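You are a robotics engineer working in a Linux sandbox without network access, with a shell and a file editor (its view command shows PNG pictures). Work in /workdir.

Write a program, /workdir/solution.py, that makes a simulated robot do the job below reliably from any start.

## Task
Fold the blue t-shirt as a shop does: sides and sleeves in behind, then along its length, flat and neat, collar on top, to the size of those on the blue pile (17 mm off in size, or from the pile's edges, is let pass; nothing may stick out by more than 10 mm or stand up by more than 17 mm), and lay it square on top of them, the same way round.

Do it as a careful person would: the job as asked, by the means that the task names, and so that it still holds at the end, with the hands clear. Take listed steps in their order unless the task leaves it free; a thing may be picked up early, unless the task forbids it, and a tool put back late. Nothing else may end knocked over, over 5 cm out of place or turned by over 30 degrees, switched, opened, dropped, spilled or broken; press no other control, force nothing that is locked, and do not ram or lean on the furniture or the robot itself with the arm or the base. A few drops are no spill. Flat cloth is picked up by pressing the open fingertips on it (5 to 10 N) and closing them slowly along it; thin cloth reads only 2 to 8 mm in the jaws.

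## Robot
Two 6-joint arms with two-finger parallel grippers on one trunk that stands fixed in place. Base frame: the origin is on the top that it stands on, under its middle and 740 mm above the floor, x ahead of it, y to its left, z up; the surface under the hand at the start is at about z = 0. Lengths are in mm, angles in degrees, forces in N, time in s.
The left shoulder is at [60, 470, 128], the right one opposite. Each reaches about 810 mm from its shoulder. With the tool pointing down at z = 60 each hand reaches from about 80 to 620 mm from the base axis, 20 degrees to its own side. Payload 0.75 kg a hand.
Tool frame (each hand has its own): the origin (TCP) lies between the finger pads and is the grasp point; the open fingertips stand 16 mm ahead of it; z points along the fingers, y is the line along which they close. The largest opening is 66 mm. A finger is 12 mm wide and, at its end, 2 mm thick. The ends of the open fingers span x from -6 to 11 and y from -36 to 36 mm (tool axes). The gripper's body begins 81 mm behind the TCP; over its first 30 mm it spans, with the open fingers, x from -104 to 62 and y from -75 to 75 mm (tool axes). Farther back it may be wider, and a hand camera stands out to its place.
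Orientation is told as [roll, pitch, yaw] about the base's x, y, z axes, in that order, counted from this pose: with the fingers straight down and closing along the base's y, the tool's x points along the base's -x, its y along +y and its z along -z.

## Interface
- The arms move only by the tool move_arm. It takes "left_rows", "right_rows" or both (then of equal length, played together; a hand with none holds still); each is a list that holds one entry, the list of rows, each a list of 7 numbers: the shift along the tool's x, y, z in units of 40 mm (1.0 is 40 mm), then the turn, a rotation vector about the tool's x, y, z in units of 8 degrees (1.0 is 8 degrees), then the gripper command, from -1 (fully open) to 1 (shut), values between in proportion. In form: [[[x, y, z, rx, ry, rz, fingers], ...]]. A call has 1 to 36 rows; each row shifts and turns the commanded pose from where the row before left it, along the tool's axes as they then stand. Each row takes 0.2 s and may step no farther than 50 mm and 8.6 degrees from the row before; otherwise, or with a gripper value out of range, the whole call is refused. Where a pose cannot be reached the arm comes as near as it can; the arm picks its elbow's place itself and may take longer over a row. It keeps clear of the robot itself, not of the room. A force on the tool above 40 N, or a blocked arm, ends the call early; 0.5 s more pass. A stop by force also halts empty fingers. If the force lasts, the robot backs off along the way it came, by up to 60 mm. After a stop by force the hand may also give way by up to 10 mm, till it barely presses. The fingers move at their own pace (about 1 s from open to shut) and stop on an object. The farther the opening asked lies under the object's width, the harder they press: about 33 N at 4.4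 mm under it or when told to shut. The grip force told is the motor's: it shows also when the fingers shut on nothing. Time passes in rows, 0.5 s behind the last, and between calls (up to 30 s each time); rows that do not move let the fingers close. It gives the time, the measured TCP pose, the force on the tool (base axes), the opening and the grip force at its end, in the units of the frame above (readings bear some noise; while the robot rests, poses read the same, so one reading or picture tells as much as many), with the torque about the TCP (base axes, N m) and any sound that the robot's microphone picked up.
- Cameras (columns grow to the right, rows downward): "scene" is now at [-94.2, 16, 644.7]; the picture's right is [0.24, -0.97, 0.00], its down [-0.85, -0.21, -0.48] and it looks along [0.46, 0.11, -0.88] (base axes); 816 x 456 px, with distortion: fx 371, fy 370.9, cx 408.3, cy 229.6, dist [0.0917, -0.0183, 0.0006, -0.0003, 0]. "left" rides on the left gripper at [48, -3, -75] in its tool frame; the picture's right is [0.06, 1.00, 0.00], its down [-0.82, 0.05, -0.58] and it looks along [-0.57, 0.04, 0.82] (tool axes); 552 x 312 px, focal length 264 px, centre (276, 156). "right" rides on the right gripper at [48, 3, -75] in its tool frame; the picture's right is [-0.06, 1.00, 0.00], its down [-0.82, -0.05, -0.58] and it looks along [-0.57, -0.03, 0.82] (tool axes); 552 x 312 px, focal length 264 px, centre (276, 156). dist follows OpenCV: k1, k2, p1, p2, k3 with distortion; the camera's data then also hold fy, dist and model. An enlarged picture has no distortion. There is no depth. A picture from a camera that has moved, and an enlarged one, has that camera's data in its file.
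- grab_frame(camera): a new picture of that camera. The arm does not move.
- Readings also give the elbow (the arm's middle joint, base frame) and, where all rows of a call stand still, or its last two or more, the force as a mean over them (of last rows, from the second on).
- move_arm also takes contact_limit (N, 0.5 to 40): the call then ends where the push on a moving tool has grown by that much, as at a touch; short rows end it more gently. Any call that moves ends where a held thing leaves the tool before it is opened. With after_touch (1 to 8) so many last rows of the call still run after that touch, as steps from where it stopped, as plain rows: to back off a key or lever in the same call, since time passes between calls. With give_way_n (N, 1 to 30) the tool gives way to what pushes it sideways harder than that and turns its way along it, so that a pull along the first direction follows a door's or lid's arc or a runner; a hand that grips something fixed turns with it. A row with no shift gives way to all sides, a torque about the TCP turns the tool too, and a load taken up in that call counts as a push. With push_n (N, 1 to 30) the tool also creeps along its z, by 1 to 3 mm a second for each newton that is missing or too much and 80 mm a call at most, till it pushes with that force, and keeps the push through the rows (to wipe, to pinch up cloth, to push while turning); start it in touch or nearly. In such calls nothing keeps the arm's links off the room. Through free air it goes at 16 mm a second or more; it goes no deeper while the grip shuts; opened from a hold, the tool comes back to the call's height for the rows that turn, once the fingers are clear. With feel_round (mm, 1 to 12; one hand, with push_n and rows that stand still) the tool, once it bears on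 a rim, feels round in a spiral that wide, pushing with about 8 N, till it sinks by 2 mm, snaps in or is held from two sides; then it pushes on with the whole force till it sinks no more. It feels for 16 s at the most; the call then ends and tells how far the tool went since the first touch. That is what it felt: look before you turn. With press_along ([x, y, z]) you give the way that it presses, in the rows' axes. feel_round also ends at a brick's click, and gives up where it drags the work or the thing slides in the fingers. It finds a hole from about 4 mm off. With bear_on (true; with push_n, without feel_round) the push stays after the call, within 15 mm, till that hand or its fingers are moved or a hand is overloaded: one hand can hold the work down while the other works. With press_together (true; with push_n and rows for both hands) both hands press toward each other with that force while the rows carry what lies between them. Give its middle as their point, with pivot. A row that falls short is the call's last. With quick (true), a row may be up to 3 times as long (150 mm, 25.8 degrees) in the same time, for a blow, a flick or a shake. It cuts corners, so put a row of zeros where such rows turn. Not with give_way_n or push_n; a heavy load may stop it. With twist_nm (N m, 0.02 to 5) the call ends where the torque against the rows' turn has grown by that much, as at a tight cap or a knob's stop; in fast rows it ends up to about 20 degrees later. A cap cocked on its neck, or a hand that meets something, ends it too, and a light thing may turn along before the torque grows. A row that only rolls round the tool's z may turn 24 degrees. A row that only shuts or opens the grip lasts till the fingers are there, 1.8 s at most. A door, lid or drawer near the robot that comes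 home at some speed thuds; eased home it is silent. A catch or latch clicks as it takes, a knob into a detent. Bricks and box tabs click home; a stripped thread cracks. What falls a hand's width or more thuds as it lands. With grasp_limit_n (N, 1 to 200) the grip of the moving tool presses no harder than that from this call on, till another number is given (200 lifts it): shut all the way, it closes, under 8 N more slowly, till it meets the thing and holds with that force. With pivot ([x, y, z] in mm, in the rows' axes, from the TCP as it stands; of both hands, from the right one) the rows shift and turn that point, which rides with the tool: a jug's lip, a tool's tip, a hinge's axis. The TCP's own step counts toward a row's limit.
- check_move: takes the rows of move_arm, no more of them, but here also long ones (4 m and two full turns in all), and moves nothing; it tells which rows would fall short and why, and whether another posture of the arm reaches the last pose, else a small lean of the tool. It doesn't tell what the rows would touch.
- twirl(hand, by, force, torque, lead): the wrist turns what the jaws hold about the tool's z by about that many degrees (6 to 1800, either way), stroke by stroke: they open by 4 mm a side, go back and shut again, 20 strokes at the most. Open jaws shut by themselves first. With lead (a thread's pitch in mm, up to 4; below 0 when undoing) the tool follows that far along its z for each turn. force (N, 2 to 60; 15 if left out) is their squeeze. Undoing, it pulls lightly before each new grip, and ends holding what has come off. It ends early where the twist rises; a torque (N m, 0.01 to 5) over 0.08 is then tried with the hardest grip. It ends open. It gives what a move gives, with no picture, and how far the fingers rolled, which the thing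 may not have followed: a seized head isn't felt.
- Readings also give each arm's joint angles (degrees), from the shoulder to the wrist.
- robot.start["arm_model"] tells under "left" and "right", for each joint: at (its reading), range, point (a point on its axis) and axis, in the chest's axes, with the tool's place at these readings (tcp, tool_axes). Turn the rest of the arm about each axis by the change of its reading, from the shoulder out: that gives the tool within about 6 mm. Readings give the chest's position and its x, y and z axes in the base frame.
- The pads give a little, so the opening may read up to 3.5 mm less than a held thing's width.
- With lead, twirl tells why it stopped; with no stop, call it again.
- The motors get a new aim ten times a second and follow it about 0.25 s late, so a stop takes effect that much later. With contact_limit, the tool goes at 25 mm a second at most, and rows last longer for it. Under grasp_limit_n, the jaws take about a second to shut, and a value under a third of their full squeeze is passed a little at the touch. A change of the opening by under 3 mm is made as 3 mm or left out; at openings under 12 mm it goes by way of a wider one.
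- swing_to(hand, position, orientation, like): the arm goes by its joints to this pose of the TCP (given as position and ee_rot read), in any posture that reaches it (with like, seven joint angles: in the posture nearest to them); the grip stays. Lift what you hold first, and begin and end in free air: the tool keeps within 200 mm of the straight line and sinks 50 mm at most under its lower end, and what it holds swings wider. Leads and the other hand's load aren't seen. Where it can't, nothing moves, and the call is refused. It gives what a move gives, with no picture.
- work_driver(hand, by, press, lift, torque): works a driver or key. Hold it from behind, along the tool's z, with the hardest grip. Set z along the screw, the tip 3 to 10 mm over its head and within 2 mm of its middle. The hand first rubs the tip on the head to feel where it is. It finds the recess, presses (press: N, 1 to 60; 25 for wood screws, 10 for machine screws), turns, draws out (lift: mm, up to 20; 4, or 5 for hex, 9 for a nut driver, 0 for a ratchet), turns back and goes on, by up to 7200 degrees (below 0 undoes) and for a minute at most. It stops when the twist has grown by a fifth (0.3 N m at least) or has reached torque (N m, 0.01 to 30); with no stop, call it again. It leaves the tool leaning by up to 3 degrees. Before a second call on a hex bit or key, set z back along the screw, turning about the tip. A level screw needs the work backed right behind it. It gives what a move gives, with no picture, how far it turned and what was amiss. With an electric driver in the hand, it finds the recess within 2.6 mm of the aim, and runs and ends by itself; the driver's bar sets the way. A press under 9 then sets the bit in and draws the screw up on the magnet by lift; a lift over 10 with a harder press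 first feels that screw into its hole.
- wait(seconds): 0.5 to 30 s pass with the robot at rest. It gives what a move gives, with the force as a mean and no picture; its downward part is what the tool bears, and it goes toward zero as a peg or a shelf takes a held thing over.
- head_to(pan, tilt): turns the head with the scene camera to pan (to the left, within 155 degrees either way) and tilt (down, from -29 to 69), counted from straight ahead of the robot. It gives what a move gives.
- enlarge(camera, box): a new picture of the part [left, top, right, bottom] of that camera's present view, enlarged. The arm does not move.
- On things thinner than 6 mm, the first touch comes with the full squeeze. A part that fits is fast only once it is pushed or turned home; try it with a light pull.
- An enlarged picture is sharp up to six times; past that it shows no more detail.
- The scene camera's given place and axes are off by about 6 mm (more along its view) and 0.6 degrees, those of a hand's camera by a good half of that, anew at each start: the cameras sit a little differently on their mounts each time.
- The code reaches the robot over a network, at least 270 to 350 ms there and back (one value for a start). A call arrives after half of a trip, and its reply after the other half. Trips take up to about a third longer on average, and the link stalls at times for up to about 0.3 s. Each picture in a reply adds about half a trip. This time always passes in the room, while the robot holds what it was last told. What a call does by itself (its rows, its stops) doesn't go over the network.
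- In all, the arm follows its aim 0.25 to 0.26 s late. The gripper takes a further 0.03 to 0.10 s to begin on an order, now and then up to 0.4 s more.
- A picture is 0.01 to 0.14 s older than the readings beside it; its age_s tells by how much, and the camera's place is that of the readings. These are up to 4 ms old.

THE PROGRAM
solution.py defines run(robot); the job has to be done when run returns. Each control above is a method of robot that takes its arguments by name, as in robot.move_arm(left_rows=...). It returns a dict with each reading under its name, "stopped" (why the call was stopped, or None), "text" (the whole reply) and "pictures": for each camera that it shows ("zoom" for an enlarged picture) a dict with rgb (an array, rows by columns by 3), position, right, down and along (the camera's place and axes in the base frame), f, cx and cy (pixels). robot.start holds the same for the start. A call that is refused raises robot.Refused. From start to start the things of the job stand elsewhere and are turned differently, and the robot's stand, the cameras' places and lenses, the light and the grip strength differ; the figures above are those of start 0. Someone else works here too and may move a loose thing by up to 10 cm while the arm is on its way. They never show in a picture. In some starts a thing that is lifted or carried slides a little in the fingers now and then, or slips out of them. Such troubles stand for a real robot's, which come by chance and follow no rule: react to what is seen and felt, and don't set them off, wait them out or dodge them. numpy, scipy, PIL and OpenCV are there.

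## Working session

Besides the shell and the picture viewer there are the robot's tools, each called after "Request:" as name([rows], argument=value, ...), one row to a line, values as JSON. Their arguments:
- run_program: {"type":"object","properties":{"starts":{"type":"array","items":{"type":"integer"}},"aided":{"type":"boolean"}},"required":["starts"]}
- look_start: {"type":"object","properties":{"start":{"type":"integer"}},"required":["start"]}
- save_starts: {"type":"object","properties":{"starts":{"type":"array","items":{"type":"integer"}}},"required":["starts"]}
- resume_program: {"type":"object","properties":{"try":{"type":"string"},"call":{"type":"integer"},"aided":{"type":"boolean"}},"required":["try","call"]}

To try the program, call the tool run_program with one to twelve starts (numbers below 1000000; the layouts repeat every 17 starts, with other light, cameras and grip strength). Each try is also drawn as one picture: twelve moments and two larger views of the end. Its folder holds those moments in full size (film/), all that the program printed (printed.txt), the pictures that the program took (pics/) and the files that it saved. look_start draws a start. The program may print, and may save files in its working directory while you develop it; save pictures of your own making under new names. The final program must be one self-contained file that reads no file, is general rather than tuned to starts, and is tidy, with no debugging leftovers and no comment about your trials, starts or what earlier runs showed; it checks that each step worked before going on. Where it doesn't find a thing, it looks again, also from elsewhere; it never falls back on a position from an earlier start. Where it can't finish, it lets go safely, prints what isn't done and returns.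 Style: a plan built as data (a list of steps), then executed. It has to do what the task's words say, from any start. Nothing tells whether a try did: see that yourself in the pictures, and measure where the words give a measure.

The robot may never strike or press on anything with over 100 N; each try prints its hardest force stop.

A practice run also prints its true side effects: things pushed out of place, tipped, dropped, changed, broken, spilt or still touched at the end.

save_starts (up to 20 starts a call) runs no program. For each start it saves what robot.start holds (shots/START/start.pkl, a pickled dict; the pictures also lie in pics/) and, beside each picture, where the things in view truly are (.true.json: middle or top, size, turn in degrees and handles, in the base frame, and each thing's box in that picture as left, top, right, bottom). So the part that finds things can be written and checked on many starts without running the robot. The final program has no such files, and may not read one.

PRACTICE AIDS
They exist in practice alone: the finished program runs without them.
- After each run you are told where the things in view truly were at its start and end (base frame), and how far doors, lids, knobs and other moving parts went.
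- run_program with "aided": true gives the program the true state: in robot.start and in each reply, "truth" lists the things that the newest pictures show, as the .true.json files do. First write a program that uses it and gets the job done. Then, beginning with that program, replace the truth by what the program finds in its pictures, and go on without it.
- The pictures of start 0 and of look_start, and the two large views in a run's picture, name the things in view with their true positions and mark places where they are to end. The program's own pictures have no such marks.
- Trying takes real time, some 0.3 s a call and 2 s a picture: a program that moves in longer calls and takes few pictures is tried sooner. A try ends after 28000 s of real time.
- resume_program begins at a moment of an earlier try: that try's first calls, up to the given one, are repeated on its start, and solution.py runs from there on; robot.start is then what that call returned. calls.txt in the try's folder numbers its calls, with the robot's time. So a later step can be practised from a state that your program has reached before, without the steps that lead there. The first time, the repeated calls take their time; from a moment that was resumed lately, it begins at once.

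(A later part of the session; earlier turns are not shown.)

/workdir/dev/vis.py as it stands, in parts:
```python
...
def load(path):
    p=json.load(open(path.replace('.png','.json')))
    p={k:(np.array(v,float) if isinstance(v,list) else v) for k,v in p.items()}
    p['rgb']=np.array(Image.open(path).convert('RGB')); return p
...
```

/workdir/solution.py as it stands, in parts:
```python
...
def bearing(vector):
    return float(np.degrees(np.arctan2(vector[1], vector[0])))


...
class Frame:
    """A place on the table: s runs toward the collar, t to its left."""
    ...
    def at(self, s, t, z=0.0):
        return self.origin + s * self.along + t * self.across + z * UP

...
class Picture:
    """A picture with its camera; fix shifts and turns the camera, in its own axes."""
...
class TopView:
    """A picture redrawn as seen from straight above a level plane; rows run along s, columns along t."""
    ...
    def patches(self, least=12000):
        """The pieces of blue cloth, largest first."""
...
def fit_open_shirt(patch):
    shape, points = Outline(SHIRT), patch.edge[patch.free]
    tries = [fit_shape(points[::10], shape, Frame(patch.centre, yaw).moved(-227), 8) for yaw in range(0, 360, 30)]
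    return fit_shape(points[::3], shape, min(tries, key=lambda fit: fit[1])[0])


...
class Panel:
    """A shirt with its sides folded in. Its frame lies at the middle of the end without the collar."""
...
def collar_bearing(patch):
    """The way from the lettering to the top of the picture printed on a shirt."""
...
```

```bash
cd /workdir && ls && ls src dev runs && cat build.sh && cat src/1_geometry.py src/2_vision.py
```

```text
build.sh
dev
pics
runs
shots
solution.py
src
start0
dev:
dry.py
exp3.py
lib0.py
lib1.py
lib2.py
see.py
sheet.py
tops.py
vis.py

runs:
002_start0
003_start0
003_start1
003_start4
004_start16
005_start0
005_start1
005_start11
005_start13
005_start5
005_start8
006_start1
006_start11
006_start15
006_start16
006_start3
006_start4
006_start7
006_start8

src:
1_geometry.py
2_vision.py
3_arms.py
4_exp.py
cat src/1_geometry.py src/2_vision.py src/3_arms.py src/4_${1:-exp}.py > solution.py
from collections import namedtuple

import cv2
import numpy as np
from scipy.spatial import cKDTree

UP = np.array([0.0, 0.0, 1.0])
LEVEL = np.array([1.0, 1.0, 0.0])


# ---------------------------------------------------------------- geometry

def rotation(degrees):
    return cv2.Rodrigues(np.radians(np.asarray(degrees, float)))[0]


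def turn_between(a, b):
    """The rotation vector, in a's own axes, that takes axes a to axes b."""
    return np.degrees(cv2.Rodrigues(a.T @ b)[0].ravel())


def heading(angle):
    return np.array([np.cos(np.radians(angle)), np.sin(np.radians(angle)), 0.0])


def bearing(vector):
    return float(np.degrees(np.arctan2(vector[1], vector[0])))


def wrap(angle):
    return (angle + 180) % 360 - 180


class Frame:
    """A place on the table: s runs toward the collar, t to its left."""

    def __init__(self, origin, yaw):
        self.origin = np.array([origin[0], origin[1], 0.0])
        self.yaw = float(wrap(yaw))
        self.along, self.across = heading(yaw), heading(yaw + 90)

    def at(self, s, t, z=0.0):
        return self.origin + s * self.along + t * self.across + z * UP

    def local(self, points):
        return (np.asarray(points)[..., :2] - self.origin[:2]) @ np.array([self.along[:2], self.across[:2]]).T

    def moved(self, s=0.0, t=0.0, turn=0.0):
        return Frame(self.at(s, t), self.yaw + turn)


BASE = Frame((0, 0), 0)


class Outline:
    """A closed polygon that tells how far points lie off it."""

    def __init__(self, corners):
        points, normals = [], []
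        for a, b in zip(corners, np.roll(corners, -1, axis=0)):
            length = max(np.linalg.norm(b - a), 1e-6)
            count = int(length / 2) + 1
            points.append(a + (np.arange(count)[:, None] + 0.5) / count * (b - a))
            normals.append(np.tile([a[1] - b[1], b[0] - a[0]], (count, 1)) / length)
        self.points, self.normals = np.vstack(points), np.vstack(normals)
        self.tree = cKDTree(self.points)

    def distance(self, points):
        return self.tree.query(points)[0]

    def fit(self, place, spread, noise=1.0, rounds=12):
        """The numbers x, each about spread in size, for which the points place(x) lie on the outline."""
        spread = np.asarray(spread, float)
        x = np.zeros(len(spread))
        for tolerance in np.geomspace(20, 2, rounds):
            points = place(x * spread)
            distance, nearest = self.tree.query(points)
            normal = self.normals[nearest]
            weight = 1 / noise / np.hypot(1, distance / noise / tolerance) ** 2
            miss = ((points - self.points[nearest]) * normal).sum(1) * weight
            slope = np.array([((place((x + 0.01 * e) * spread) - points) * normal).sum(1) * weight / 0.01
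                              for e in np.eye(len(x))])
            share = min(1.0, 40 / len(points))
            x -= np.linalg.solve(share * slope @ slope.T + np.eye(len(x)), share * slope @ miss + x)
        return x * spread


# ---------------------------------------------------------------- vision

HALF_SHIRT = [(0, 167), (262, 167), (248, 204), (338, 258), (397, 165), (417, 120), (436, 68), (450, 54), (438, 30)]
SHIRT = np.array(HALF_SHIRT + [(434, 0)] + [(s, -t) for s, t in HALF_SHIRT[::-1]], float)


class Picture:
    """A picture with its camera; fix shifts and turns the camera, in its own axes."""

    def __init__(self, data, fix=np.zeros(6)):
        self.data, self.rgb = data, np.ascontiguousarray(data['rgb'])
        axes = np.array([data['right'], data['down'], data['along']], float).T
        self.position = np.asarray(data['position'], float) + axes @ fix[:3]
        self.axes = axes @ rotation(fix[3:])
        self.focal = np.array([data['f'], data.get('fy') or data['f']], float)
        self.centre = np.array([data['cx'], data['cy']], float)

    def project(self, points):
        ray = (points - self.position) @ self.axes
        flat = ray[..., :2] / np.maximum(ray[..., 2:], 1e-3)
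        if self.data.get('dist') is not None:
            k1, k2 = self.data['dist'][:2]
            r2 = np.minimum((flat ** 2).sum(-1, keepdims=True), 4.0)
            flat = flat * (1 + r2 * (k1 + r2 * k2))
        return self.centre + self.focal * flat

    def rays(self, pixels):
        """For a picture without distortion."""
        return np.c_[(pixels - self.centre) / self.focal, np.ones(len(pixels))] @ self.axes.T


def meet_plane(position, rays, z):
    return position[:2] + rays[:, :2] * (z - position[2]) / np.minimum(rays[:, 2:], -1e-3)


def grown(mask, pixels):
    size = 2 * max(1, int(round(pixels))) + 1
    return cv2.dilate(mask.astype(np.uint8), np.ones((size, size), np.uint8)) > 0


def colours(rgb, blur=0.8):
    """Masks of blue cloth, of the cream print on it and of the wooden top."""
    red, green, blue = cv2.GaussianBlur(rgb.astype(np.float32), (0, 0), blur).transpose(2, 0, 1)
    tint = (blue - red) / (blue + red + 20)
    deep = ~grown(tint < 0.1, 1)
    cloth = (tint > -0.08) & grown(deep, 3)
    wood = (tint < -0.2) & (green < 0.75 * red)
    level = np.median(green[deep]) if deep.any() else 255
    return cloth, (red > 1.25 * level) & (green > 0.85 * red), wood


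class TopView:
    """A picture redrawn as seen from straight above a level plane; rows run along s, columns along t."""

    def __init__(self, picture, frame, span_s, span_t, z, cell):
        self.frame, self.cell = frame, cell
        self.s, self.t = np.arange(*span_s, cell), np.arange(*span_t, cell)
        pixels = picture.project(frame.at(self.s[:, None, None], self.t[None, :, None], z))
        self.rgb = cv2.remap(picture.rgb, pixels.astype(np.float32), None, cv2.INTER_LINEAR)
        self.cloth, self.print, self.wood = colours(self.rgb)

    def points(self, rows, cols):
        return self.frame.at(self.s[0] + self.cell * rows[:, None], self.t[0] + self.cell * cols[:, None])[:, :2]

    def patches(self, least=12000):
        """The pieces of blue cloth, largest first."""
        mask = self.cloth | (self.print & grown(self.cloth, 12 / self.cell))
        mask = ~grown(~grown(mask, 1), 1)
        contours = cv2.findContours(mask.astype(np.uint8), cv2.RETR_EXTERNAL, cv2.CHAIN_APPROX_NONE)[0]
        found = [Patch(self, c) for c in contours if cv2.contourArea(c) * self.cell ** 2 > least]
        return sorted(found, key=lambda patch: -patch.area)


class Patch:
    """A piece of blue cloth: its points, those of its print, and its edge (free where wood lies beside it)."""

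    def __init__(self, view, contour):
        mask = cv2.drawContours(np.zeros(view.cloth.shape, np.uint8), [contour], -1, 1, -1) > 0
        cols, rows = contour[:, 0].T
        self.area = mask.sum() * view.cell ** 2
        self.body = view.points(*np.nonzero(mask))
        self.print = view.points(*np.nonzero(mask & view.print))
        self.centre = self.body.mean(0)
        self.edge = view.points(rows, cols)
        self.free = grown(view.wood, 6 / view.cell)[rows, cols]
        cols, rows = cv2.approxPolyDP(contour, 1.0, True)[:, 0].T
        self.corners = view.points(rows, cols)


def fit_shape(points, shape, frame, rounds=12):
    """Moves frame till the points lie on shape; gives it and the mean miss."""
    middle = shape.points.mean(0)

    def moved(x):
        return frame.moved(*(middle + x[:2]), x[2]).moved(*-middle)

    found = moved(shape.fit(lambda x: moved(x).local(points), (60, 60, 20), rounds=rounds))
    return found, float(np.minimum(shape.distance(found.local(points)), 30).mean())


def fit_open_shirt(patch):
    shape, points = Outline(SHIRT), patch.edge[patch.free]
    tries = [fit_shape(points[::10], shape, Frame(patch.centre, yaw).moved(-227), 8) for yaw in range(0, 360, 30)]
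    return fit_shape(points[::3], shape, min(tries, key=lambda fit: fit[1])[0])


def scene_fix(picture, patch, frame, z):
    """The shift and turn of the scene camera that give the open shirt its true shape."""
    edge = patch.edge[patch.free][::3]
    rays = (np.c_[edge, np.full(len(edge), z)] - picture.position) @ picture.axes

    def place(fix):
        fixed = Picture(picture.data, fix)
        return frame.local(meet_plane(fixed.position, rays @ fixed.axes.T, z))

    return Outline(SHIRT).fit(place, (5, 5, 9, 0.6, 0.6, 0.6), noise=0.7)


def hand_error(picture, tip, outline, z, height_spread):
    """How far a hand lies and is turned off its reading, from the cloth's edge in its camera; None if unseen."""
    cloth, _, wood = colours(picture.rgb, 1.0)
    rows, cols = np.nonzero(cloth & grown(~cloth, 1) & grown(wood, 3))
    rays = picture.rays(np.c_[cols, rows])
    rays /= np.linalg.norm(rays, axis=1, keepdims=True)
    span = (z - picture.position[2]) / np.minimum(rays[:, 2], -1e-3)
    first = meet_plane(picture.position, rays, z)
    usable = np.flatnonzero((rays[:, 2] < -0.3) & (outline.distance(first) < 25 + 0.2 * np.linalg.norm(first - tip[:2], axis=1)))
    if len(usable) < 60:
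        return None
    usable = usable[::len(usable) // 300 + 1]
    rays, noise = rays[usable], 0.6 + 0.006 * span[usable] / -rays[usable, 2]

    def place(x):
        turn = rotation(x[3:])
        return meet_plane(tip + x[:3] + turn @ (picture.position - tip), rays @ turn.T, z)

    error = outline.fit(place, (10, 10, height_spread, 3, 3, 3), noise, rounds=16)
    return error if np.median(outline.distance(place(error)) / noise) < 2 else None


class Panel:
    """A shirt with its sides folded in. Its frame lies at the middle of the end without the collar."""

    def __init__(self, patch, yaw):
        self.patch = patch
        frame = Frame(patch.centre, yaw)
        for _ in range(3):
            s, left, right = self.sides(frame)
            slope, offset = line_through(s, (left + right) / 2)
            frame = frame.moved(0, offset, np.degrees(np.arctan(slope)))
        edge = frame.local(patch.edge)
        near = edge[(edge[:, 0] < 0) & (abs(edge[:, 1]) < 0.35 * np.median(left - right))]
        self.skew, start = line_through(near[:, 1], near[:, 0])
        self.frame = frame.moved(start)
        self.edge = self.frame.local(patch.edge)
        self.length = self.edge[:, 0].max()
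        s, left, right = self.sides(self.frame)
        self.taper, self.base_width = line_through(s, left - right)
        self.width = self.width_at(self.length / 2)
        self.sticks_out = float((abs(self.edge[:, 1]) - self.width_at(self.edge[:, 0]) / 2).max())

    def sides(self, frame):
        edge = frame.local(self.patch.edge)
        stations = np.arange(edge[:, 0].min() + 25, edge[:, 0].max() - 40, 6.0)
        cuts = [edge[abs(edge[:, 0] - s) < 3, 1] for s in stations]
        return stations, np.array([cut.max() for cut in cuts]), np.array([cut.min() for cut in cuts])

    def width_at(self, s):
        return self.base_width + self.taper * s

    def corner(self, side, back, inset):
        """The point that lies inset from a side (+1 is left) and back from the collar end."""
        beside = self.edge[abs(self.edge[:, 0] - (self.length - 25 - back)) < 20, 1]
        t = side * (np.median(side * beside[side * beside > 30]) - inset)
        return self.edge[abs(self.edge[:, 1] - t) < 2, 0].max() - back, t


def line_through(x, y):
    """Slope and offset of a line that ignores stray points."""
    weight = np.ones(len(x))
    for _ in range(6):
        slope, offset = np.polyfit(x, y, 1, w=weight)
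        weight = 1 / np.hypot(1, (y - slope * x - offset) / 2)
    return float(slope), float(offset)


def collar_bearing(patch):
    """The way from the lettering to the top of the picture printed on a shirt."""
    spread = patch.print - patch.print.mean(0)
    yaws = np.arange(0, 180, 2)
    cells = set(map(tuple, np.round(spread / 4).astype(int)))
    mirrored = []
    for yaw in yaws:
        across = heading(yaw + 90)[:2]
        image = spread[::7] - 2 * np.outer(spread[::7] @ across, across)
        mirrored.append(sum(cell in cells for cell in map(tuple, np.round(image / 4).astype(int))))
    yaw = yaws[np.argmax(mirrored)]
    s, t = Frame((0, 0), yaw).local(spread).T
    return float(yaw if s[abs(t) > 0.65 * abs(t).max()].mean() < 0 else yaw - 180)
```

```bash
cd /workdir && cat src/3_arms.py src/4_exp.py; cat dev/dry.py dev/vis.py dev/tops.py dev/sheet.py
```

```text
# ---------------------------------------------------------------- arms

HANDS = ('left', 'right')
SIDE = {'left': 1, 'right': -1}
DOWN = np.diag([-1.0, 1.0, -1.0])
FINGERTIP, WRIST_TO_TIP, UPPER_ARM, FOREARM = 16.0, 215.7, 305.9, 300.0
SHOULDER = {hand: np.array([60.0, 470.0 * SIDE[hand], 128.0]) for hand in HANDS}

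Pose = namedtuple('Pose', 'tip axes')


def pointing(yaw, lean=0.0, sway=0.0):
    """Tool axes: fingers down, closing across yaw, leant to point along yaw, swayed to point to its left."""
    return rotation([0, 0, yaw]) @ rotation([sway, 0, 0]) @ rotation([0, -lean, 0]) @ DOWN


def tool_directions():
    a, b = (grid.ravel() for grid in np.meshgrid(*[np.arange(-100, 100.1, 2.5)] * 2))
    tilt = np.hypot(a, b)
    scale = np.sin(np.radians(tilt)) / np.maximum(tilt, 1e-9)
    return np.c_[a * scale, b * scale, -np.cos(np.radians(tilt))][tilt <= 100]


DIRECTIONS = tool_directions()


def slack(hand, tip, directions):
    """Room to spare, in mm, of an arm with its tool along each direction; below 0 it cannot get there."""
    shoulder = SHOULDER[hand]
    wrist = tip - directions * WRIST_TO_TIP - shoulder
    out = np.hypot(wrist[:, 0], wrist[:, 1])
    stretch = np.hypot(out, wrist[:, 2])
    span = np.clip(stretch, 60, 605)
    upper = np.arctan2(out, wrist[:, 2]) - np.arccos((UPPER_ARM ** 2 + span ** 2 - FOREARM ** 2) / (2 * UPPER_ARM * span))
    lower = upper + np.pi - np.arccos((UPPER_ARM ** 2 + FOREARM ** 2 - span ** 2) / (2 * UPPER_ARM * FOREARM))
    way = wrist[:, :2] / out[:, None]
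    forearm = np.c_[way * np.sin(lower)[:, None], np.cos(lower)]
    bend = np.degrees(np.arccos(np.clip((forearm * directions).sum(1), -1, 1)))
    past_mast = np.linalg.norm(shoulder[:2] + way * np.clip(-way @ shoulder[:2], 0, out)[:, None], axis=1)
    return np.min([590 - stretch, stretch - 170, out - 120, 3 * (120 - bend), 5 * (79 - np.degrees(upper)),
                   past_mast - 172], axis=0)


def within_reach(hand, pose):
    """The pose, leant no more than the arm needs to get there."""
    direction = pose.axes[:, 2]
    if slack(hand, pose.tip, direction[None])[0] >= 0:
        return pose
    best = DIRECTIONS[np.argmax(DIRECTIONS @ direction + 0.2 * np.minimum(slack(hand, pose.tip, DIRECTIONS), 0))]
    axis = np.cross(direction, best)
    sine = max(np.linalg.norm(axis), 1e-9)
    return Pose(pose.tip, rotation(axis / sine * np.degrees(np.arctan2(sine, direction @ best))) @ pose.axes)


def pinch_pose(hand, tip, yaw, lean):
    """A reachable pose near the wanted yaw and lean that keeps both fingertips level."""
    options = [(turn, tilt) for turn in range(-45, 46, 3) for tilt in range(-36, 49, 3)]
    axes = np.array([pointing(yaw + turn, tilt) for turn, tilt in options])
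    room = np.min([slack(hand, tip + z * UP, axes[:, :, 2]) for z in (-12, 45)], axis=0)
    cost = np.array([2 * abs(turn) + abs(tilt - lean) for turn, tilt in options]) - 20 * np.minimum(room, 0)
    return Pose(tip, axes[np.argmin(cost)])


def between(a, b, share):
    return Pose(a.tip + share * (b.tip - a.tip), a.axes @ rotation(share * turn_between(a.axes, b.axes)))


class Arms:
    """Moves the fingertips through the scene camera's frame; error is how far each truly lies off its reading."""

    def __init__(self, robot):
        self.robot, self.reading = robot, robot.start
        self.error = {hand: np.zeros(3) for hand in HANDS}
        self.aim = {hand: self.pose(hand) for hand in HANDS}
        self.gap = {hand: self.opening(hand) for hand in HANDS}

    def pose(self, hand):
        roll, pitch, yaw = self.reading[hand + '_ee_rot']
        axes = rotation([0, 0, yaw]) @ rotation([0, pitch, 0]) @ rotation([roll, 0, 0]) @ DOWN
        return Pose(np.array(self.reading[hand + '_position']) + FINGERTIP * axes[:, 2] + self.error[hand], axes)

    def opening(self, hand):
        return self.reading[hand + '_gripper_width']

    def push(self, hand):
        return self.reading[hand + '_contact_force'][2]

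    def correct(self, hand, shift):
        """Takes note that a hand lies off by shift from where it was thought to be."""
        self.error[hand] = self.error[hand] + shift
        self.aim[hand] = Pose(self.aim[hand].tip + shift, self.aim[hand].axes)

    def take_stock(self, hands):
        """Counts the next moves from where the hands have come to rest."""
        for hand in hands:
            self.aim[hand] = self.pose(hand)

    def play(self, tracks):
        """Runs equally long lists of (pose, gap), a row for each."""
        count = len(next(iter(tracks.values())))
        for first in range(0, count, 36):
            rows = {hand + '_rows': [[self.row(hand, *item) for item in track[first:first + 36]]]
                    for hand, track in tracks.items()}
            self.reading = self.robot.move_arm(**rows)
            log_move(self, tracks)  # DEV
            if self.reading['stopped']:
                self.take_stock(tracks)
                return False
        return True

    def row(self, hand, pose, gap):
        last = self.aim[hand]
        shift = last.axes.T @ (pose.tip - last.tip - FINGERTIP * (pose.axes[:, 2] - last.axes[:, 2]))
        self.aim[hand], self.gap[hand] = pose, gap
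        return [*map(float, shift / 40), *map(float, turn_between(last.axes, pose.axes) / 8), float(np.clip(1 - gap / 33, -1, 1))]

    def travel(self, paths, step=30.0, gap=None):
        """Takes the hands together through equally long lists of poses, leaning the tools where they must."""
        keys = {hand: [self.aim[hand]] for hand in paths}
        for hand, path in paths.items():
            for a, b in zip([self.aim[hand]] + path, path):
                keys[hand] += [within_reach(hand, between(a, b, share)) for share in (0.25, 0.5, 0.75, 1.0)]
        effort = np.max([[max(np.linalg.norm(b.tip - a.tip) / step, np.linalg.norm(turn_between(a.axes, b.axes)) / 7.5, 1e-4)
                          for a, b in zip(path, path[1:])] for path in keys.values()], axis=0)
        clock = np.r_[0, np.cumsum(effort)]
        marks = np.interp(np.linspace(0, clock[-1], int(np.ceil(clock[-1])) + 1)[1:], clock, np.arange(len(clock)))
        starts = np.minimum(marks.astype(int), len(effort) - 1)
        return self.play({hand: [(between(path[i], path[i + 1], mark - i), self.gap[hand] if gap is None else gap)
                                 for i, mark in zip(starts, marks)] for hand, path in keys.items()})

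    def shift(self, shifts, step=30.0, gap=None):
        return self.travel({hand: [Pose(self.aim[hand].tip + by, self.aim[hand].axes)] for hand, by in shifts.items()}, step, gap)


import time, pickle
LOG = open('log.txt', 'w'); TAG = ['']; T0 = [time.time()]
def log(*a): print(*a, file=LOG, flush=True)
def tag(s): TAG[0] = s
def r1(a): return np.round(a, 1).tolist()
def log_move(arms, tracks):
    r = arms.reading; log(f"{TAG[0]} n={len(next(iter(tracks.values())))} t={r['time_s']} real={time.time()-T0[0]:.0f}" + (f" STOP {r['stopped']}" if r['stopped'] else ''))
    for h in tracks:
        p = arms.pose(h); log(f"   {h[0]} aim={r1(arms.aim[h].tip)} lag={r1(p.tip-arms.aim[h].tip)} F={r[h+'_contact_force']} w={r[h+'_gripper_width']} gf={r[h+'_gripper_force']} r={r[h+'_ee_rot']} q={np.round(r[h+'_joint angles']).astype(int).tolist()}")
    for l in r['text'].split('\n'):
        if any(k in l for k in ('reach', 'sound', 'left the', 'slip')): log('   !!', l)
LAY = [(290,169),(291,87),(280,219),(299,110),(276,220),(277,122),(293,178),(289,208),(306,121),(286,111),(281,219),(288,166),(274,133),(262,162),(283,185),(276,142),(248,188)]

class Job:
    def __init__(self, robot):
        self.robot, self.arms, self.fix = robot, Arms(robot), np.zeros(6)
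        self.whole = None

    def look(self, frame=BASE, span_s=(-140, 670), span_t=(-520, 560), z=2.0, cell=2.0):
        if self.whole is None:
            self.whole = self.robot.grab_frame(camera='scene')['pictures']['scene']
        corners = Picture(self.whole).project(np.array([frame.at(s, t, z) for s in span_s for t in span_t]))
        size = self.whole['rgb'].shape[1::-1]
        box = np.r_[np.clip(corners.min(0) - 8, 0, size), np.clip(corners.max(0) + 8, 0, size)]
        self.picture = Picture(self.robot.enlarge(camera='scene', box=[int(v) for v in box])['pictures']['zoom'], self.fix)
        return TopView(self.picture, frame, span_s, span_t, z, cell)

    def park(self):
        tag('park')
        a = self.arms
        a.travel({h: [Pose(a.aim[h].tip * LEVEL + max(a.aim[h].tip[2], 140) * UP, a.aim[h].axes), Pose(np.array([340.0, 440 * SIDE[h], 220]), pointing(-90 * SIDE[h]))] for h in HANDS}, 45)

    def hand_picture(self, hand):
        data = dict(self.robot.grab_frame(camera=hand)['pictures'][hand])
        data['position'] = np.asarray(data['position'], float) + self.arms.error[hand]
        return Picture(data)

    def pinch(self, grips, gap, patch, thickness, force=7.0):
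        a, outline = self.arms, Outline(patch.corners)
        def over(height): return {h: [Pose(p.tip + height * UP, p.axes)] for h, p in grips.items()}
        tag('over'); a.travel({h: over(110)[h] + over(50)[h] for h in grips}, 45, gap)
        for height in (30, 16):
            tag('hover'); a.travel(over(height), 20); a.take_stock(grips)
            for h in grips:
                e = hand_error(self.hand_picture(h), a.pose(h).tip, outline, thickness / 2, 5)
                log('   seen', h, None if e is None else r1(e), 'err', r1(a.error[h]))
                if e is not None: a.correct(h, e[:3] * LEVEL)
        rest = {h: np.clip(a.push(h), 3, 6) for h in grips}
        tag('press'); a.travel(over(-3), 8)
        for _ in range(5):
            miss = {h: rest[h] + force - a.push(h) for h in grips}
            if max(miss.values()) < 2: break
            a.shift({h: -UP * np.clip(miss[h] * .8, 2.5, 6) * (miss[h] >= 2) for h in grips}, 8)
        for h in grips:
            a.correct(h, UP * (thickness * .3 - a.pose(h).tip[2]))
            e = hand_error(self.hand_picture(h), a.pose(h).tip, outline, thickness / 2, 2)
            log('   at contact', h, None if e is None else r1(e), 'off', r1(a.pose(h).tip - grips[h].tip), 'err', r1(a.error[h]))
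        self.held = {h: a.pose(h).tip for h in grips}
        tag('close'); a.play({h: [(Pose(a.aim[h].tip - .15 * (k + 1) * UP, a.aim[h].axes), w) for k, w in enumerate((gap * .7, gap * .4, 0, 0))] for h in grips})
        for h in grips: self.hand_picture(h)

    def release(self, gap, rise=50):
        a = self.arms
        tag('open'); a.play({h: [(Pose(a.aim[h].tip + .2 * UP, a.aim[h].axes), gap)] for h in HANDS})
        tag('up'); a.shift({h: rise * UP for h in HANDS}, 20)

    def snap(self): self.robot.grab_frame(camera='scene')

    def panel(self, frame, span, z, name):
        view = self.look(frame, span, (-190, 190), z, 1.0)
        p = Panel(min(view.patches(), key=lambda q: np.linalg.norm(q.centre - frame.at(np.mean(span), 0)[:2])), frame.yaw)
        msg = f"{name}: o={r1(p.frame.origin[:2])} yaw={p.frame.yaw:.1f} L={p.length:.0f} w0={p.base_width:.0f} w1={p.width_at(p.length):.0f} out={p.sticks_out:.0f} skew={p.skew*180:.0f} print={r1(p.frame.local(p.patch.print).mean(0))}"
        log(msg); print(msg)
        return p


def run(robot):
    j = Job(robot); a = j.arms
    robot.head_to(pan=0, tilt=64); j.park()
    j.whole = robot.grab_frame(camera='scene')['pictures']['scene']; pic = Picture(j.whole)
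    patches = TopView(pic, BASE, (-140, 670), (-520, 560), 2, 2).patches()
    shirt, miss = fit_open_shirt(patches[0]); around = patches[1].centre
    patch = j.look(shirt, (-20, 470), (-280, 280), 2, 1.5).patches()[0]
    shirt, miss = fit_open_shirt(patch); j.fix = scene_fix(j.picture, patch, shirt, 2)
    patch = TopView(Picture(j.picture.data, j.fix), shirt, (-20, 470), (-280, 280), 2, 1.5).patches()[0]
    shirt, miss2 = fit_open_shirt(patch)
    k = int(np.argmin(np.linalg.norm(np.array(LAY) - shirt.at(232, 0)[:2], axis=1)))
    log('shirt', r1(shirt.origin), shirt.yaw, miss, miss2, 'fix', r1(j.fix), 'layout', k)
    pp = j.look(Frame(around, 0), (-200, 170), (-170, 200), 32, 1).patches()
    pp = min(pp, key=lambda q: np.linalg.norm(q.centre - around)); pile = Panel(pp, collar_bearing(pp))
    log('pile', r1(pile.frame.at(pile.length / 2, 0)), pile.frame.yaw, pile.length, pile.width, r1(pile.frame.local(pp.print).mean(0)))
    pickle.dump(j.fix, open('fix.pkl', 'wb'))
    V = VARIANTS.get(k, VARIANTS[None]); print('variant', k, V)
    # sides
    grips = {'left': pinch_pose('left', shirt.at(404, -95, 2), shirt.yaw, 0), 'right': pinch_pose('right', shirt.at(16, -92, 2), shirt.yaw + 180, 15)}
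    tag('turn'); a.travel({'left': [Pose(shirt.at(404, 60, 170), pointing(shirt.yaw))], 'right': [Pose(np.array([260., -80, 190]), pointing(120))]}, 45, 36)
    j.pinch(grips, 36, patch, 3)
    s_at = {h: shirt.local(j.held[h])[0] for h in HANDS}; log('held', {h: r1(shirt.local(j.held[h])) for h in HANDS})
    tag('raise'); a.shift({h: 50 * UP + 25 * shirt.across for h in HANDS}, 20)
    W = Frame((140, 105), 0)
    axes = {h: rotation([0, 0, -shirt.yaw]) @ grips[h].axes for h in HANDS}
    def line(keys, step=30): return a.travel({h: [Pose(W.at(s_at[h] - (4 if h == 'left' else 0), t - 95, z), axes[h]) for t, z in keys] for h in HANDS}, step)
    tag('hang'); line([(80, 220), (40, 370), (V['y'], 370)], 35)
    tag('lay1'); line([(190, 180)])
    tag('lay2'); line([(8, 8)], 25)
    j.release(22); j.park()
    strip = j.panel(W, (-40, 490), 4, 'strip')
    # length
    def corners(panel, back, z):
        return {h: pinch_pose(h, panel.frame.at(*panel.corner(SIDE[h], back, 15), z), panel.frame.yaw - 90 * SIDE[h], 27) for h in HANDS}
    grips = corners(strip, 28, 8); j.pinch(grips, 38, strip.patch, 8)
    at = {h: strip.frame.local(j.held[h]) for h in HANDS}; log('held', {h: r1(at[h]) for h in HANDS})
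    mid = np.mean([at[h] for h in HANDS], axis=0); free = mid[0] - 19
    F = Frame((0, 95), 0)
    def line(F, keys, step=30): return a.travel({h: [Pose(F.at(s + at[h][0] - mid[0], at[h][1] - SIDE[h] * 1.5, z), pointing(F.yaw - 90 * SIDE[h], 27, SIDE[h] * sw)) for s, z, sw in keys] for h in HANDS}, step)
    x1, z1, hem = V['peel']
    tag('raise'); a.shift({h: 45 * UP for h in HANDS}, 20)
    tag('lift'); line(F, [(x1, z1, 0)]); j.snap()
    x2 = hem - np.sqrt(max(free ** 2 - z1 ** 2, 0)) - 15
    if z1 < free: tag('peel'); line(F, [(x2, z1, 0)]); j.snap()
    fold = hem - 212
    tag('down'); line(F, [(fold + 12, free - 212 + 8, 0)]); j.snap()
    tag('over'); line(F, [(fold + 110, 95, V['sway']), (fold + 178, 38, V['sway'])], 25)
    j.look(F, (fold - 60, fold + 300), (-190, 190), 10, 1.0)
    tag('set'); line(F, [(fold + 180, 16, V['sway'])], 15)
    j.release(26); j.park()
    packet = j.panel(F, (fold - 80, fold + 320), 10, 'packet')
    # transfer
    grips = corners(packet, 40, 16); j.pinch(grips, 46, packet.patch, 16)
    at = {h: packet.frame.local(j.held[h]) for h in HANDS}; log('held', {h: r1(at[h]) for h in HANDS})
    mid = np.mean([at[h] for h in HANDS], axis=0); free = mid[0] - 20
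    P = pile.frame.moved((pile.length - packet.length) / 2)
    tag('raise'); a.shift({h: 45 * UP for h in HANDS}, 20)
    tag('lift'); line(packet.frame, [(mid[0] - 90, free + 75, 0)]); j.snap()
    tag('carry'); line(P, [(-10, free + 70, 0)]); j.snap()
    tag('lay'); line(P, [(free - 50, 110, V['sway']), (free, 72, V['sway'])], 25)
    j.look(P, (-60, 300), (-170, 170), 55, 1.0)
    tag('set'); line(P, [(free + 2, 54, V['sway'])], 15)
    j.release(36); j.park()
    j.look(P, (-60, 300), (-170, 170), 55, 1.0)
    print('time', a.reading['time_s'], 'real', round(time.time() - T0[0]))

A_, B_, C_ = (520, 405, 500), (580, 320, 470), (595, 270, 430)
VARIANTS = {None: dict(y=10, peel=C_, sway=0), 1: dict(y=10, peel=A_, sway=0), 2: dict(y=10, peel=A_, sway=25), 4: dict(y=10, peel=B_, sway=0), 6: dict(y=10, peel=B_, sway=25),
            7: dict(y=20, peel=B_, sway=25), 8: dict(y=20, peel=C_, sway=25), 9: dict(y=20, peel=C_, sway=0), 10: dict(y=20, peel=C_, sway=25)}
"""kinematic dry run of solution.py: no cloth, rows are checked and followed exactly"""
import sys,pickle,json,numpy as np,importlib.util,copy
sp=importlib.util.spec_from_file_location('sol','/workdir/solution.py'); S=importlib.util.module_from_spec(sp); sp.loader.exec_module(S)
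from scipy.spatial.transform import Rotation as Rot
R0=np.diag([-1.,1,-1]); SH={'left':np.array([60,470,128.]),'right':np.array([60,-470,128.])}
def ik(h,C,R):
    w=C-R[:,2]*199.7-SH[h]; r=np.hypot(w[0],w[1]); d=np.hypot(r,w[2]); a1=np.degrees(np.arctan2(w[1],w[0])); dd=min(d,605.8)
    up=np.degrees(np.arctan2(r,w[2])-np.arccos((305.9**2+dd*dd-9e4)/(2*305.9*dd))); bend=180-np.degrees(np.arccos((305.9**2+9e4-dd*dd)/(2*305.9*300)))
    F=Rot.from_euler('ZY',[a1,up+bend],degrees=True).as_matrix(); a5,a6,a7=Rot.from_matrix(F.T@R).as_euler('ZYZ',degrees=True)
    return np.array([a1,up-11.3,bend+11.3,a5,a6,a7,d])
class Robot:
    class Refused(Exception): pass
    def __init__(s,i):
        s.start=pickle.load(open(f'/workdir/shots/{i}/start.pkl','rb')); s.start['truth']=json.load(open(f'/workdir/shots/{i}/pics/000_scene.true.json'))['things']
        s.C={h:np.array(s.start[h+'_position']) for h in SH}; s.R={h:Rot.from_euler('xyz',s.start[h+'_ee_rot'],degrees=True).as_matrix()@R0 for h in SH}; s.w={h:66 for h in SH}; s.t=0; s.q={}
    def reply(s):
        r=dict(s.start); r['text']=''; r['time_s']=round(s.t,1)
        for h in SH:
            r[h+'_position']=s.C[h].round(1).tolist(); r[h+'_ee_rot']=Rot.from_matrix(s.R[h]@R0).as_euler('xyz',degrees=True).round(1).tolist(); r[h+'_gripper_width']=max(s.w[h],3)
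            r[h+'_contact_force']=[0,0,14 if s.C[h][2]<20 else 3]; r[h+'_joint angles']=ik(h,s.C[h],s.R[h]).round().tolist()
        return r
    def move_arm(s,**kw):
        for h in SH:
            for n,row in enumerate(kw.get(h+'_rows',[[]])[0]):
                assert np.linalg.norm(row[:3])*40<=50.01 and np.linalg.norm(row[3:6])*8<=8.6,(h,row)
                s.C[h]=s.C[h]+s.R[h]@row[:3]*40; s.R[h]=s.R[h]@Rot.from_rotvec(np.array(row[3:6])*8,degrees=True).as_matrix(); s.w[h]=33*(1-row[6])
                q=ik(h,s.C[h],s.R[h])
                if q[6]>604 or q[1]>70 or q[4]>125 or q[4]<8 or abs(q[5])>173 or (h in s.q and abs(q-s.q[h])[3:6].max()>40): print('   DRY WARN',h,n,s.C[h].round(),q.round())
                s.q[h]=q
        s.t+=.85+.2*max(len(kw.get(h+'_rows',[[]])[0]) for h in SH); return s.reply()
    def __getattr__(s,n): return lambda **kw: s.reply()
for i in sys.argv[1:]: print('=====',i); S.run(Robot(int(i)))
import pickle, numpy as np, cv2, json
from PIL import Image
def load(path):
    p=json.load(open(path.replace('.png','.json')))
    p={k:(np.array(v,float) if isinstance(v,list) else v) for k,v in p.items()}
    p['rgb']=np.array(Image.open(path).convert('RGB')); return p
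def project(p,P):
    d=P-p['position']; x=d@p['right']; y=d@p['down']; z=d@p['along']
    z=np.maximum(z,1e-3)
    x=x/z;y=y/z
    if p.get('dist') is not None:
        k1,k2,p1,p2,k3=p['dist']; r2=np.minimum(x*x+y*y,4); g=1+k1*r2+k2*r2*r2+k3*r2**3
        x,y=x*g+2*p1*x*y+p2*(r2+2*x*x), y*g+p1*(r2+2*y*y)+2*p2*x*y
    return p['cx']+p['f']*x, p['cy']+p.get('fy',p['f'])*y
def top(p,z=0,x0=-100,x1=700,y0=-450,y1=550,s=1,grid=True):
    X,Y=np.meshgrid(np.arange(x1,x0,-s),np.arange(y1,y0,-s),indexing='ij')
    u,v=project(p,np.stack([X,Y,np.full(X.shape,z)],-1).astype(float))
    im=cv2.remap(p['rgb'],u.astype('f4'),v.astype('f4'),cv2.INTER_CUBIC)
    if grid:
        for x in range(-200,900,50):
            for y in range(-600,700,50):
                c=(int(round((y1-y)/s)),int(round((x1-x)/s))); cv2.circle(im,c,1,(255,255,0),-1)
            if x%100==0: cv2.putText(im,str(x),(2,int((x1-x)/s)+4),0,.4,(255,255,0))
        for y in range(-600,700,100): cv2.putText(im,str(y),(int((y1-y)/s)-12,12),0,.4,(255,255,0))
    return im
import sys; sys.path.insert(0,'/workdir/dev')
from vis import *
box=[float(a) for a in sys.argv[1].split(',')]; cols=int(sys.argv[2]); ims=[]
for f in sys.argv[3:]:
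    im=top(load(f),z=box[5] if len(box)>5 else 5,x0=box[0],x1=box[1],y0=box[2],y1=box[3],s=box[4])
    cv2.putText(im,'/'.join(f.split('/')[-3::2]),(30,im.shape[0]-6),0,.45,(255,255,255)); ims.append(im)
while len(ims)%cols: ims.append(ims[0]*0)
Image.fromarray(np.vstack([np.hstack(ims[i:i+cols]) for i in range(0,len(ims),cols)])).save('/tmp/t.png')
import sys,glob,os
from PIL import Image, ImageDraw
def sheet(files,out,cols=3,w=560):
    ims=[Image.open(f).convert('RGB') for f in files]
    ims=[im.resize((w,int(im.height*w/im.width)),Image.LANCZOS) for im in ims]
    h=max(im.height for im in ims); rows=(len(ims)+cols-1)//cols
    W=Image.new('RGB',(w*cols,h*rows))
    for j,(im,f) in enumerate(zip(ims,files)):
        ImageDraw.Draw(im).text((3,3),'/'.join(f.split('/')[-3:]).replace('/pics','').replace('runs/',''),fill=(255,255,0))
        W.paste(im,(w*(j%cols),h*(j//cols)))
    W.save(out)
if __name__=='__main__':
    sheet(sys.argv[4:],sys.argv[1],int(sys.argv[2]),int(sys.argv[3]))
```

```bash
cd /workdir && python3 - <<'E'
import re
s=open('src/4_exp.py').read()
s=re.sub(r'LAY = .*\n','LAY = [(136,-213),(253,-287),(182,-240),(108,-236),(192,-231),(168,-257),(214,-211),(250,-201),(169,-247),(201,-236),(212,-159),(134,-231),(263,-305),(160,-218),(100,-195),(246,-283),(72,-223)]\nLAY2 = [(290,169),(291,87),(279,216),(299,110),(276,220),(277,122),(293,178),(289,208),(306,121),(286,111),(284,219),(288,166),(271,131),(262,162),(276,171),(276,142),(248,188)]\n',s,1)
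open('src/4_exp.py','w').write(s)
E
ls runs/005_start0 runs/005_start0/pics shots/0 shots/0/pics; cat runs/005_start0/calls.txt | head -50; cat shots/0/pics/000_scene.true.json
```

```text
runs/005_start0:
calls.txt
film
film.png
pics
printed.txt
solution.py

runs/005_start0/pics:
000_left.json
000_left.png
000_right.json
000_right.png
000_scene.json
000_scene.png
006_left.json
006_left.png
007_right.json
007_right.png
010_left.json
010_left.png
011_right.json
011_right.png
015_scene.json
015_scene.png
017_scene.json
017_scene.png
019_scene.json
019_scene.png
021_scene.json
021_scene.png
022_left.json
022_left.png
023_right.json
023_right.png
028_scene.json
028_scene.png
029_zoom.json
029_zoom.png
035_left.json
035_left.png
036_right.json
036_right.png
038_left.json
038_left.png
039_right.json
039_right.png
043_scene.json
043_scene.png
045_scene.json
045_scene.png
046_left.json
046_left.png
047_right.json
047_right.png
052_scene.json
052_scene.png
053_zoom.json
053_zoom.png

shots/0:
pics
start.pkl

shots/0/pics:
000_left.json
000_left.png
000_left.true.json
000_right.json
000_right.png
000_right.true.json
000_scene.json
000_scene.png
000_scene.true.json
1 1.2 s head_to
2 7.4 s move_arm
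3 8.6 s move_arm
4 10.0 s move_arm
5 10.3 s grab_frame
6 10.8 s grab_frame
7 19.4 s move_arm
8 19.7 s grab_frame
9 20.2 s grab_frame
10 21.9 s move_arm
11 25.8 s move_arm
12 26.1 s grab_frame
13 29.1 s move_arm
14 29.6 s grab_frame
15 31.6 s move_arm
16 32.0 s grab_frame
17 34.6 s move_arm
18 35.0 s grab_frame
19 35.5 s grab_frame
20 36.0 s grab_frame
21 37.8 s move_arm
22 39.0 s move_arm
23 42.6 s move_arm
24 42.9 s grab_frame
25 43.4 s enlarge
26 46.3 s move_arm
27 47.6 s move_arm
28 49.1 s move_arm
29 50.1 s move_arm
30 50.5 s grab_frame
31 50.9 s grab_frame
32 52.8 s move_arm
33 53.1 s grab_frame
34 53.6 s grab_frame
35 55.5 s move_arm
36 58.5 s move_arm
37 58.9 s grab_frame
38 62.3 s move_arm
39 62.7 s grab_frame
40 63.2 s grab_frame
41 63.8 s grab_frame
42 65.7 s move_arm
43 67.0 s move_arm
44 69.8 s move_arm
45 70.2 s grab_frame
46 70.7 s enlarge
{"time_s": 0.0, "things": [{"name": "blue t-shirt", "centre": [290.0, 169.0, 2.0], "corners": [[374.0, 433.0, 3.0], [40.0, 306.0, 2.0], [80.0, -24.0, 2.0], [434.0, -68.0, 3.0]], "top_z": 9.0, "own_corners": [[40.0, 306.0, 2.0], [80.0, -24.0, 2.0], [434.0, -68.0, 3.0], [374.0, 433.0, 3.0]], "lies_open": 1.0, "neck": [491.0, 193.0, 2.0], "box": [266, 118, 511, 325]}, {"name": "folded blue t-shirt", "centre": [136.0, -213.0, 31.0], "size": [189.0, 229.0, 21.0], "yaw": -72.0, "tilt": 0, "foot_top_z": [21.0, 42.0], "box": [513, 252, 660, 395]}, {"name": "folded blue t-shirt", "centre": [150.0, -214.0, 10.0], "size": [189.0, 229.0, 21.0], "yaw": -74.0, "tilt": 0, "foot_top_z": [-2.0, 22.0], "box": [517, 256, 545, 384]}]}<stdin>:3: DeprecationWarning: 'count' is passed as positional argument
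```

View /workdir/start0/pics/000_scene.png

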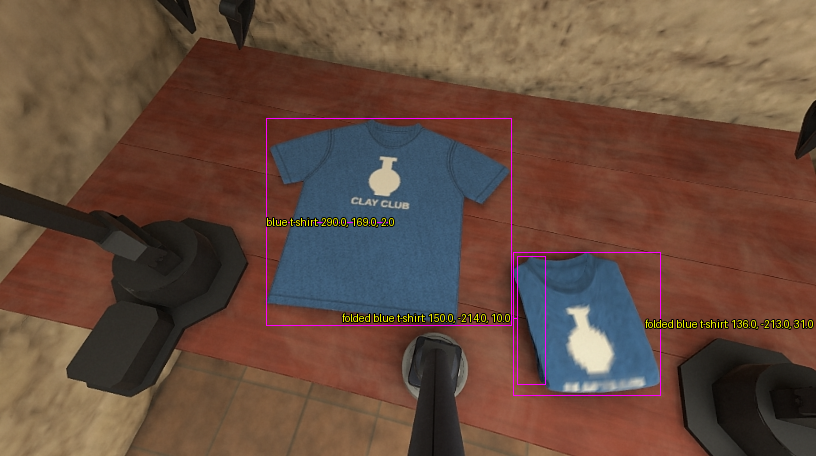

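```bash
cd /workdir && sh build.sh exp && cat > dev/tv.py <<'E'
import sys,os,json,pickle,time,importlib.util
sys.path.insert(0,'/workdir/dev'); from vis import load
import numpy as np
os.chdir('/tmp')
sp=importlib.util.spec_from_file_location('sol','/workdir/solution.py'); S=importlib.util.module_from_spec(sp); sp.loader.exec_module(S)
for i in range(17):
    st=pickle.load(open(f'/workdir/shots/{i}/start.pkl','rb')); tr=json.load(open(f'/workdir/shots/{i}/pics/000_scene.true.json'))['things']
    t0=time.time()
    pic=S.Picture(st['pictures']['scene'])
    ps=S.TopView(pic,S.BASE,(-140,670),(-520,560),2,2).patches()
    fr,miss=S.fit_open_shirt(ps[0])
    sh=[t for t in tr if t['name']=='blue t-shirt'][0]
    oc=np.array(sh['own_corners'])[:,:2]
    hem=(oc[0]+oc[1])/2; yaw=S.bearing(np.array(sh['neck'][:2])-hem)
    pl=[t for t in tr if t['name']!='blue t-shirt' and 'blue' in t['name']]
    top=max(pl,key=lambda t:t['centre'][2])
    try:
        pp=S.TopView(pic,S.Frame(ps[1].centre,0),(-200,170),(-170,200),32,1).patches()
        pp=min(pp,key=lambda q:np.linalg.norm(q.centre-ps[1].centre)); cb=S.collar_bearing(pp); P=S.Panel(pp,cb)
        ptxt=f"cb {cb:.0f} yaw {P.frame.yaw:.1f} true {top['yaw']+90} c {np.round(P.frame.at(P.length/2,0)[:2]-top['centre'][:2])} L {P.length:.0f} W {P.width:.0f}"
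    except Exception as e: ptxt=repr(e)
    print(i,len(ps),np.round(fr.origin[:2]-hem),round(fr.yaw-yaw,1),round(miss,1),ptxt,round(time.time()-t0,1))
E
python3 dev/tv.py
```

```text
0 2 [7. 0.] 0.1 2.3 cb 18 yaw 18.4 true 18.0 c [ 5. -4.] L 221 W 181 0.2
1 2 [4. 9.] -0.3 1.3 cb -2 yaw -1.3 true -2.0 c [-1.  8.] L 218 W 176 0.2
2 2 [-2. -2.] -0.1 1.4 cb 8 yaw 6.3 true 7.0 c [-5. -4.] L 218 W 178 0.2
3 2 [6. 0.] -0.1 2.6 cb -4 yaw -3.3 true -4.0 c [5. 3.] L 214 W 175 0.2
4 2 [-1. 12.] 0.5 2.9 cb 2 yaw 1.7 true 1.0 c [-0.  6.] L 221 W 180 0.2
5 2 [ 2. -4.] 0.2 2.7 cb -24 yaw -23.6 true -24.0 c [ -1. -11.] L 221 W 181 0.2
6 2 [-3.  8.] 0.2 2.3 cb -14 yaw -14.4 true -16.0 c [-4. 10.] L 218 W 176 0.2
7 2 [-2. -8.] -0.2 3.3 cb 8 yaw 8.1 true 8.0 c [-6. -8.] L 214 W 178 0.2
8 2 [-9. 11.] -0.1 1.3 cb -2 yaw -1.0 true -2.0 c [-11.  10.] L 218 W 178 0.2
9 2 [10.  3.] 0.2 1.9 cb -22 yaw -21.6 true -23.0 c [6. 4.] L 222 W 178 0.2
10 2 [2. 1.] -0.2 2.4 cb 14 yaw 13.9 true 14.0 c [2. 3.] L 215 W 176 0.1
11 2 [-8.  4.] -0.4 2.9 cb -8 yaw -7.2 true -8.0 c [-6.  5.] L 213 W 175 0.2
12 2 [-4. -0.] -0.4 1.8 cb -24 yaw -23.5 true -24.0 c [-13.   4.] L 223 W 175 0.2
13 2 [-4.  6.] -0.1 1.7 cb 18 yaw 17.6 true 18.0 c [-5.  6.] L 217 W 178 0.2Traceback (most recent call last):
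  File "/workdir/dev/tv.py", line 16, in <module>
    top=max(pl,key=lambda t:t['centre'][2])
ValueError: max() iterable argument is empty
```

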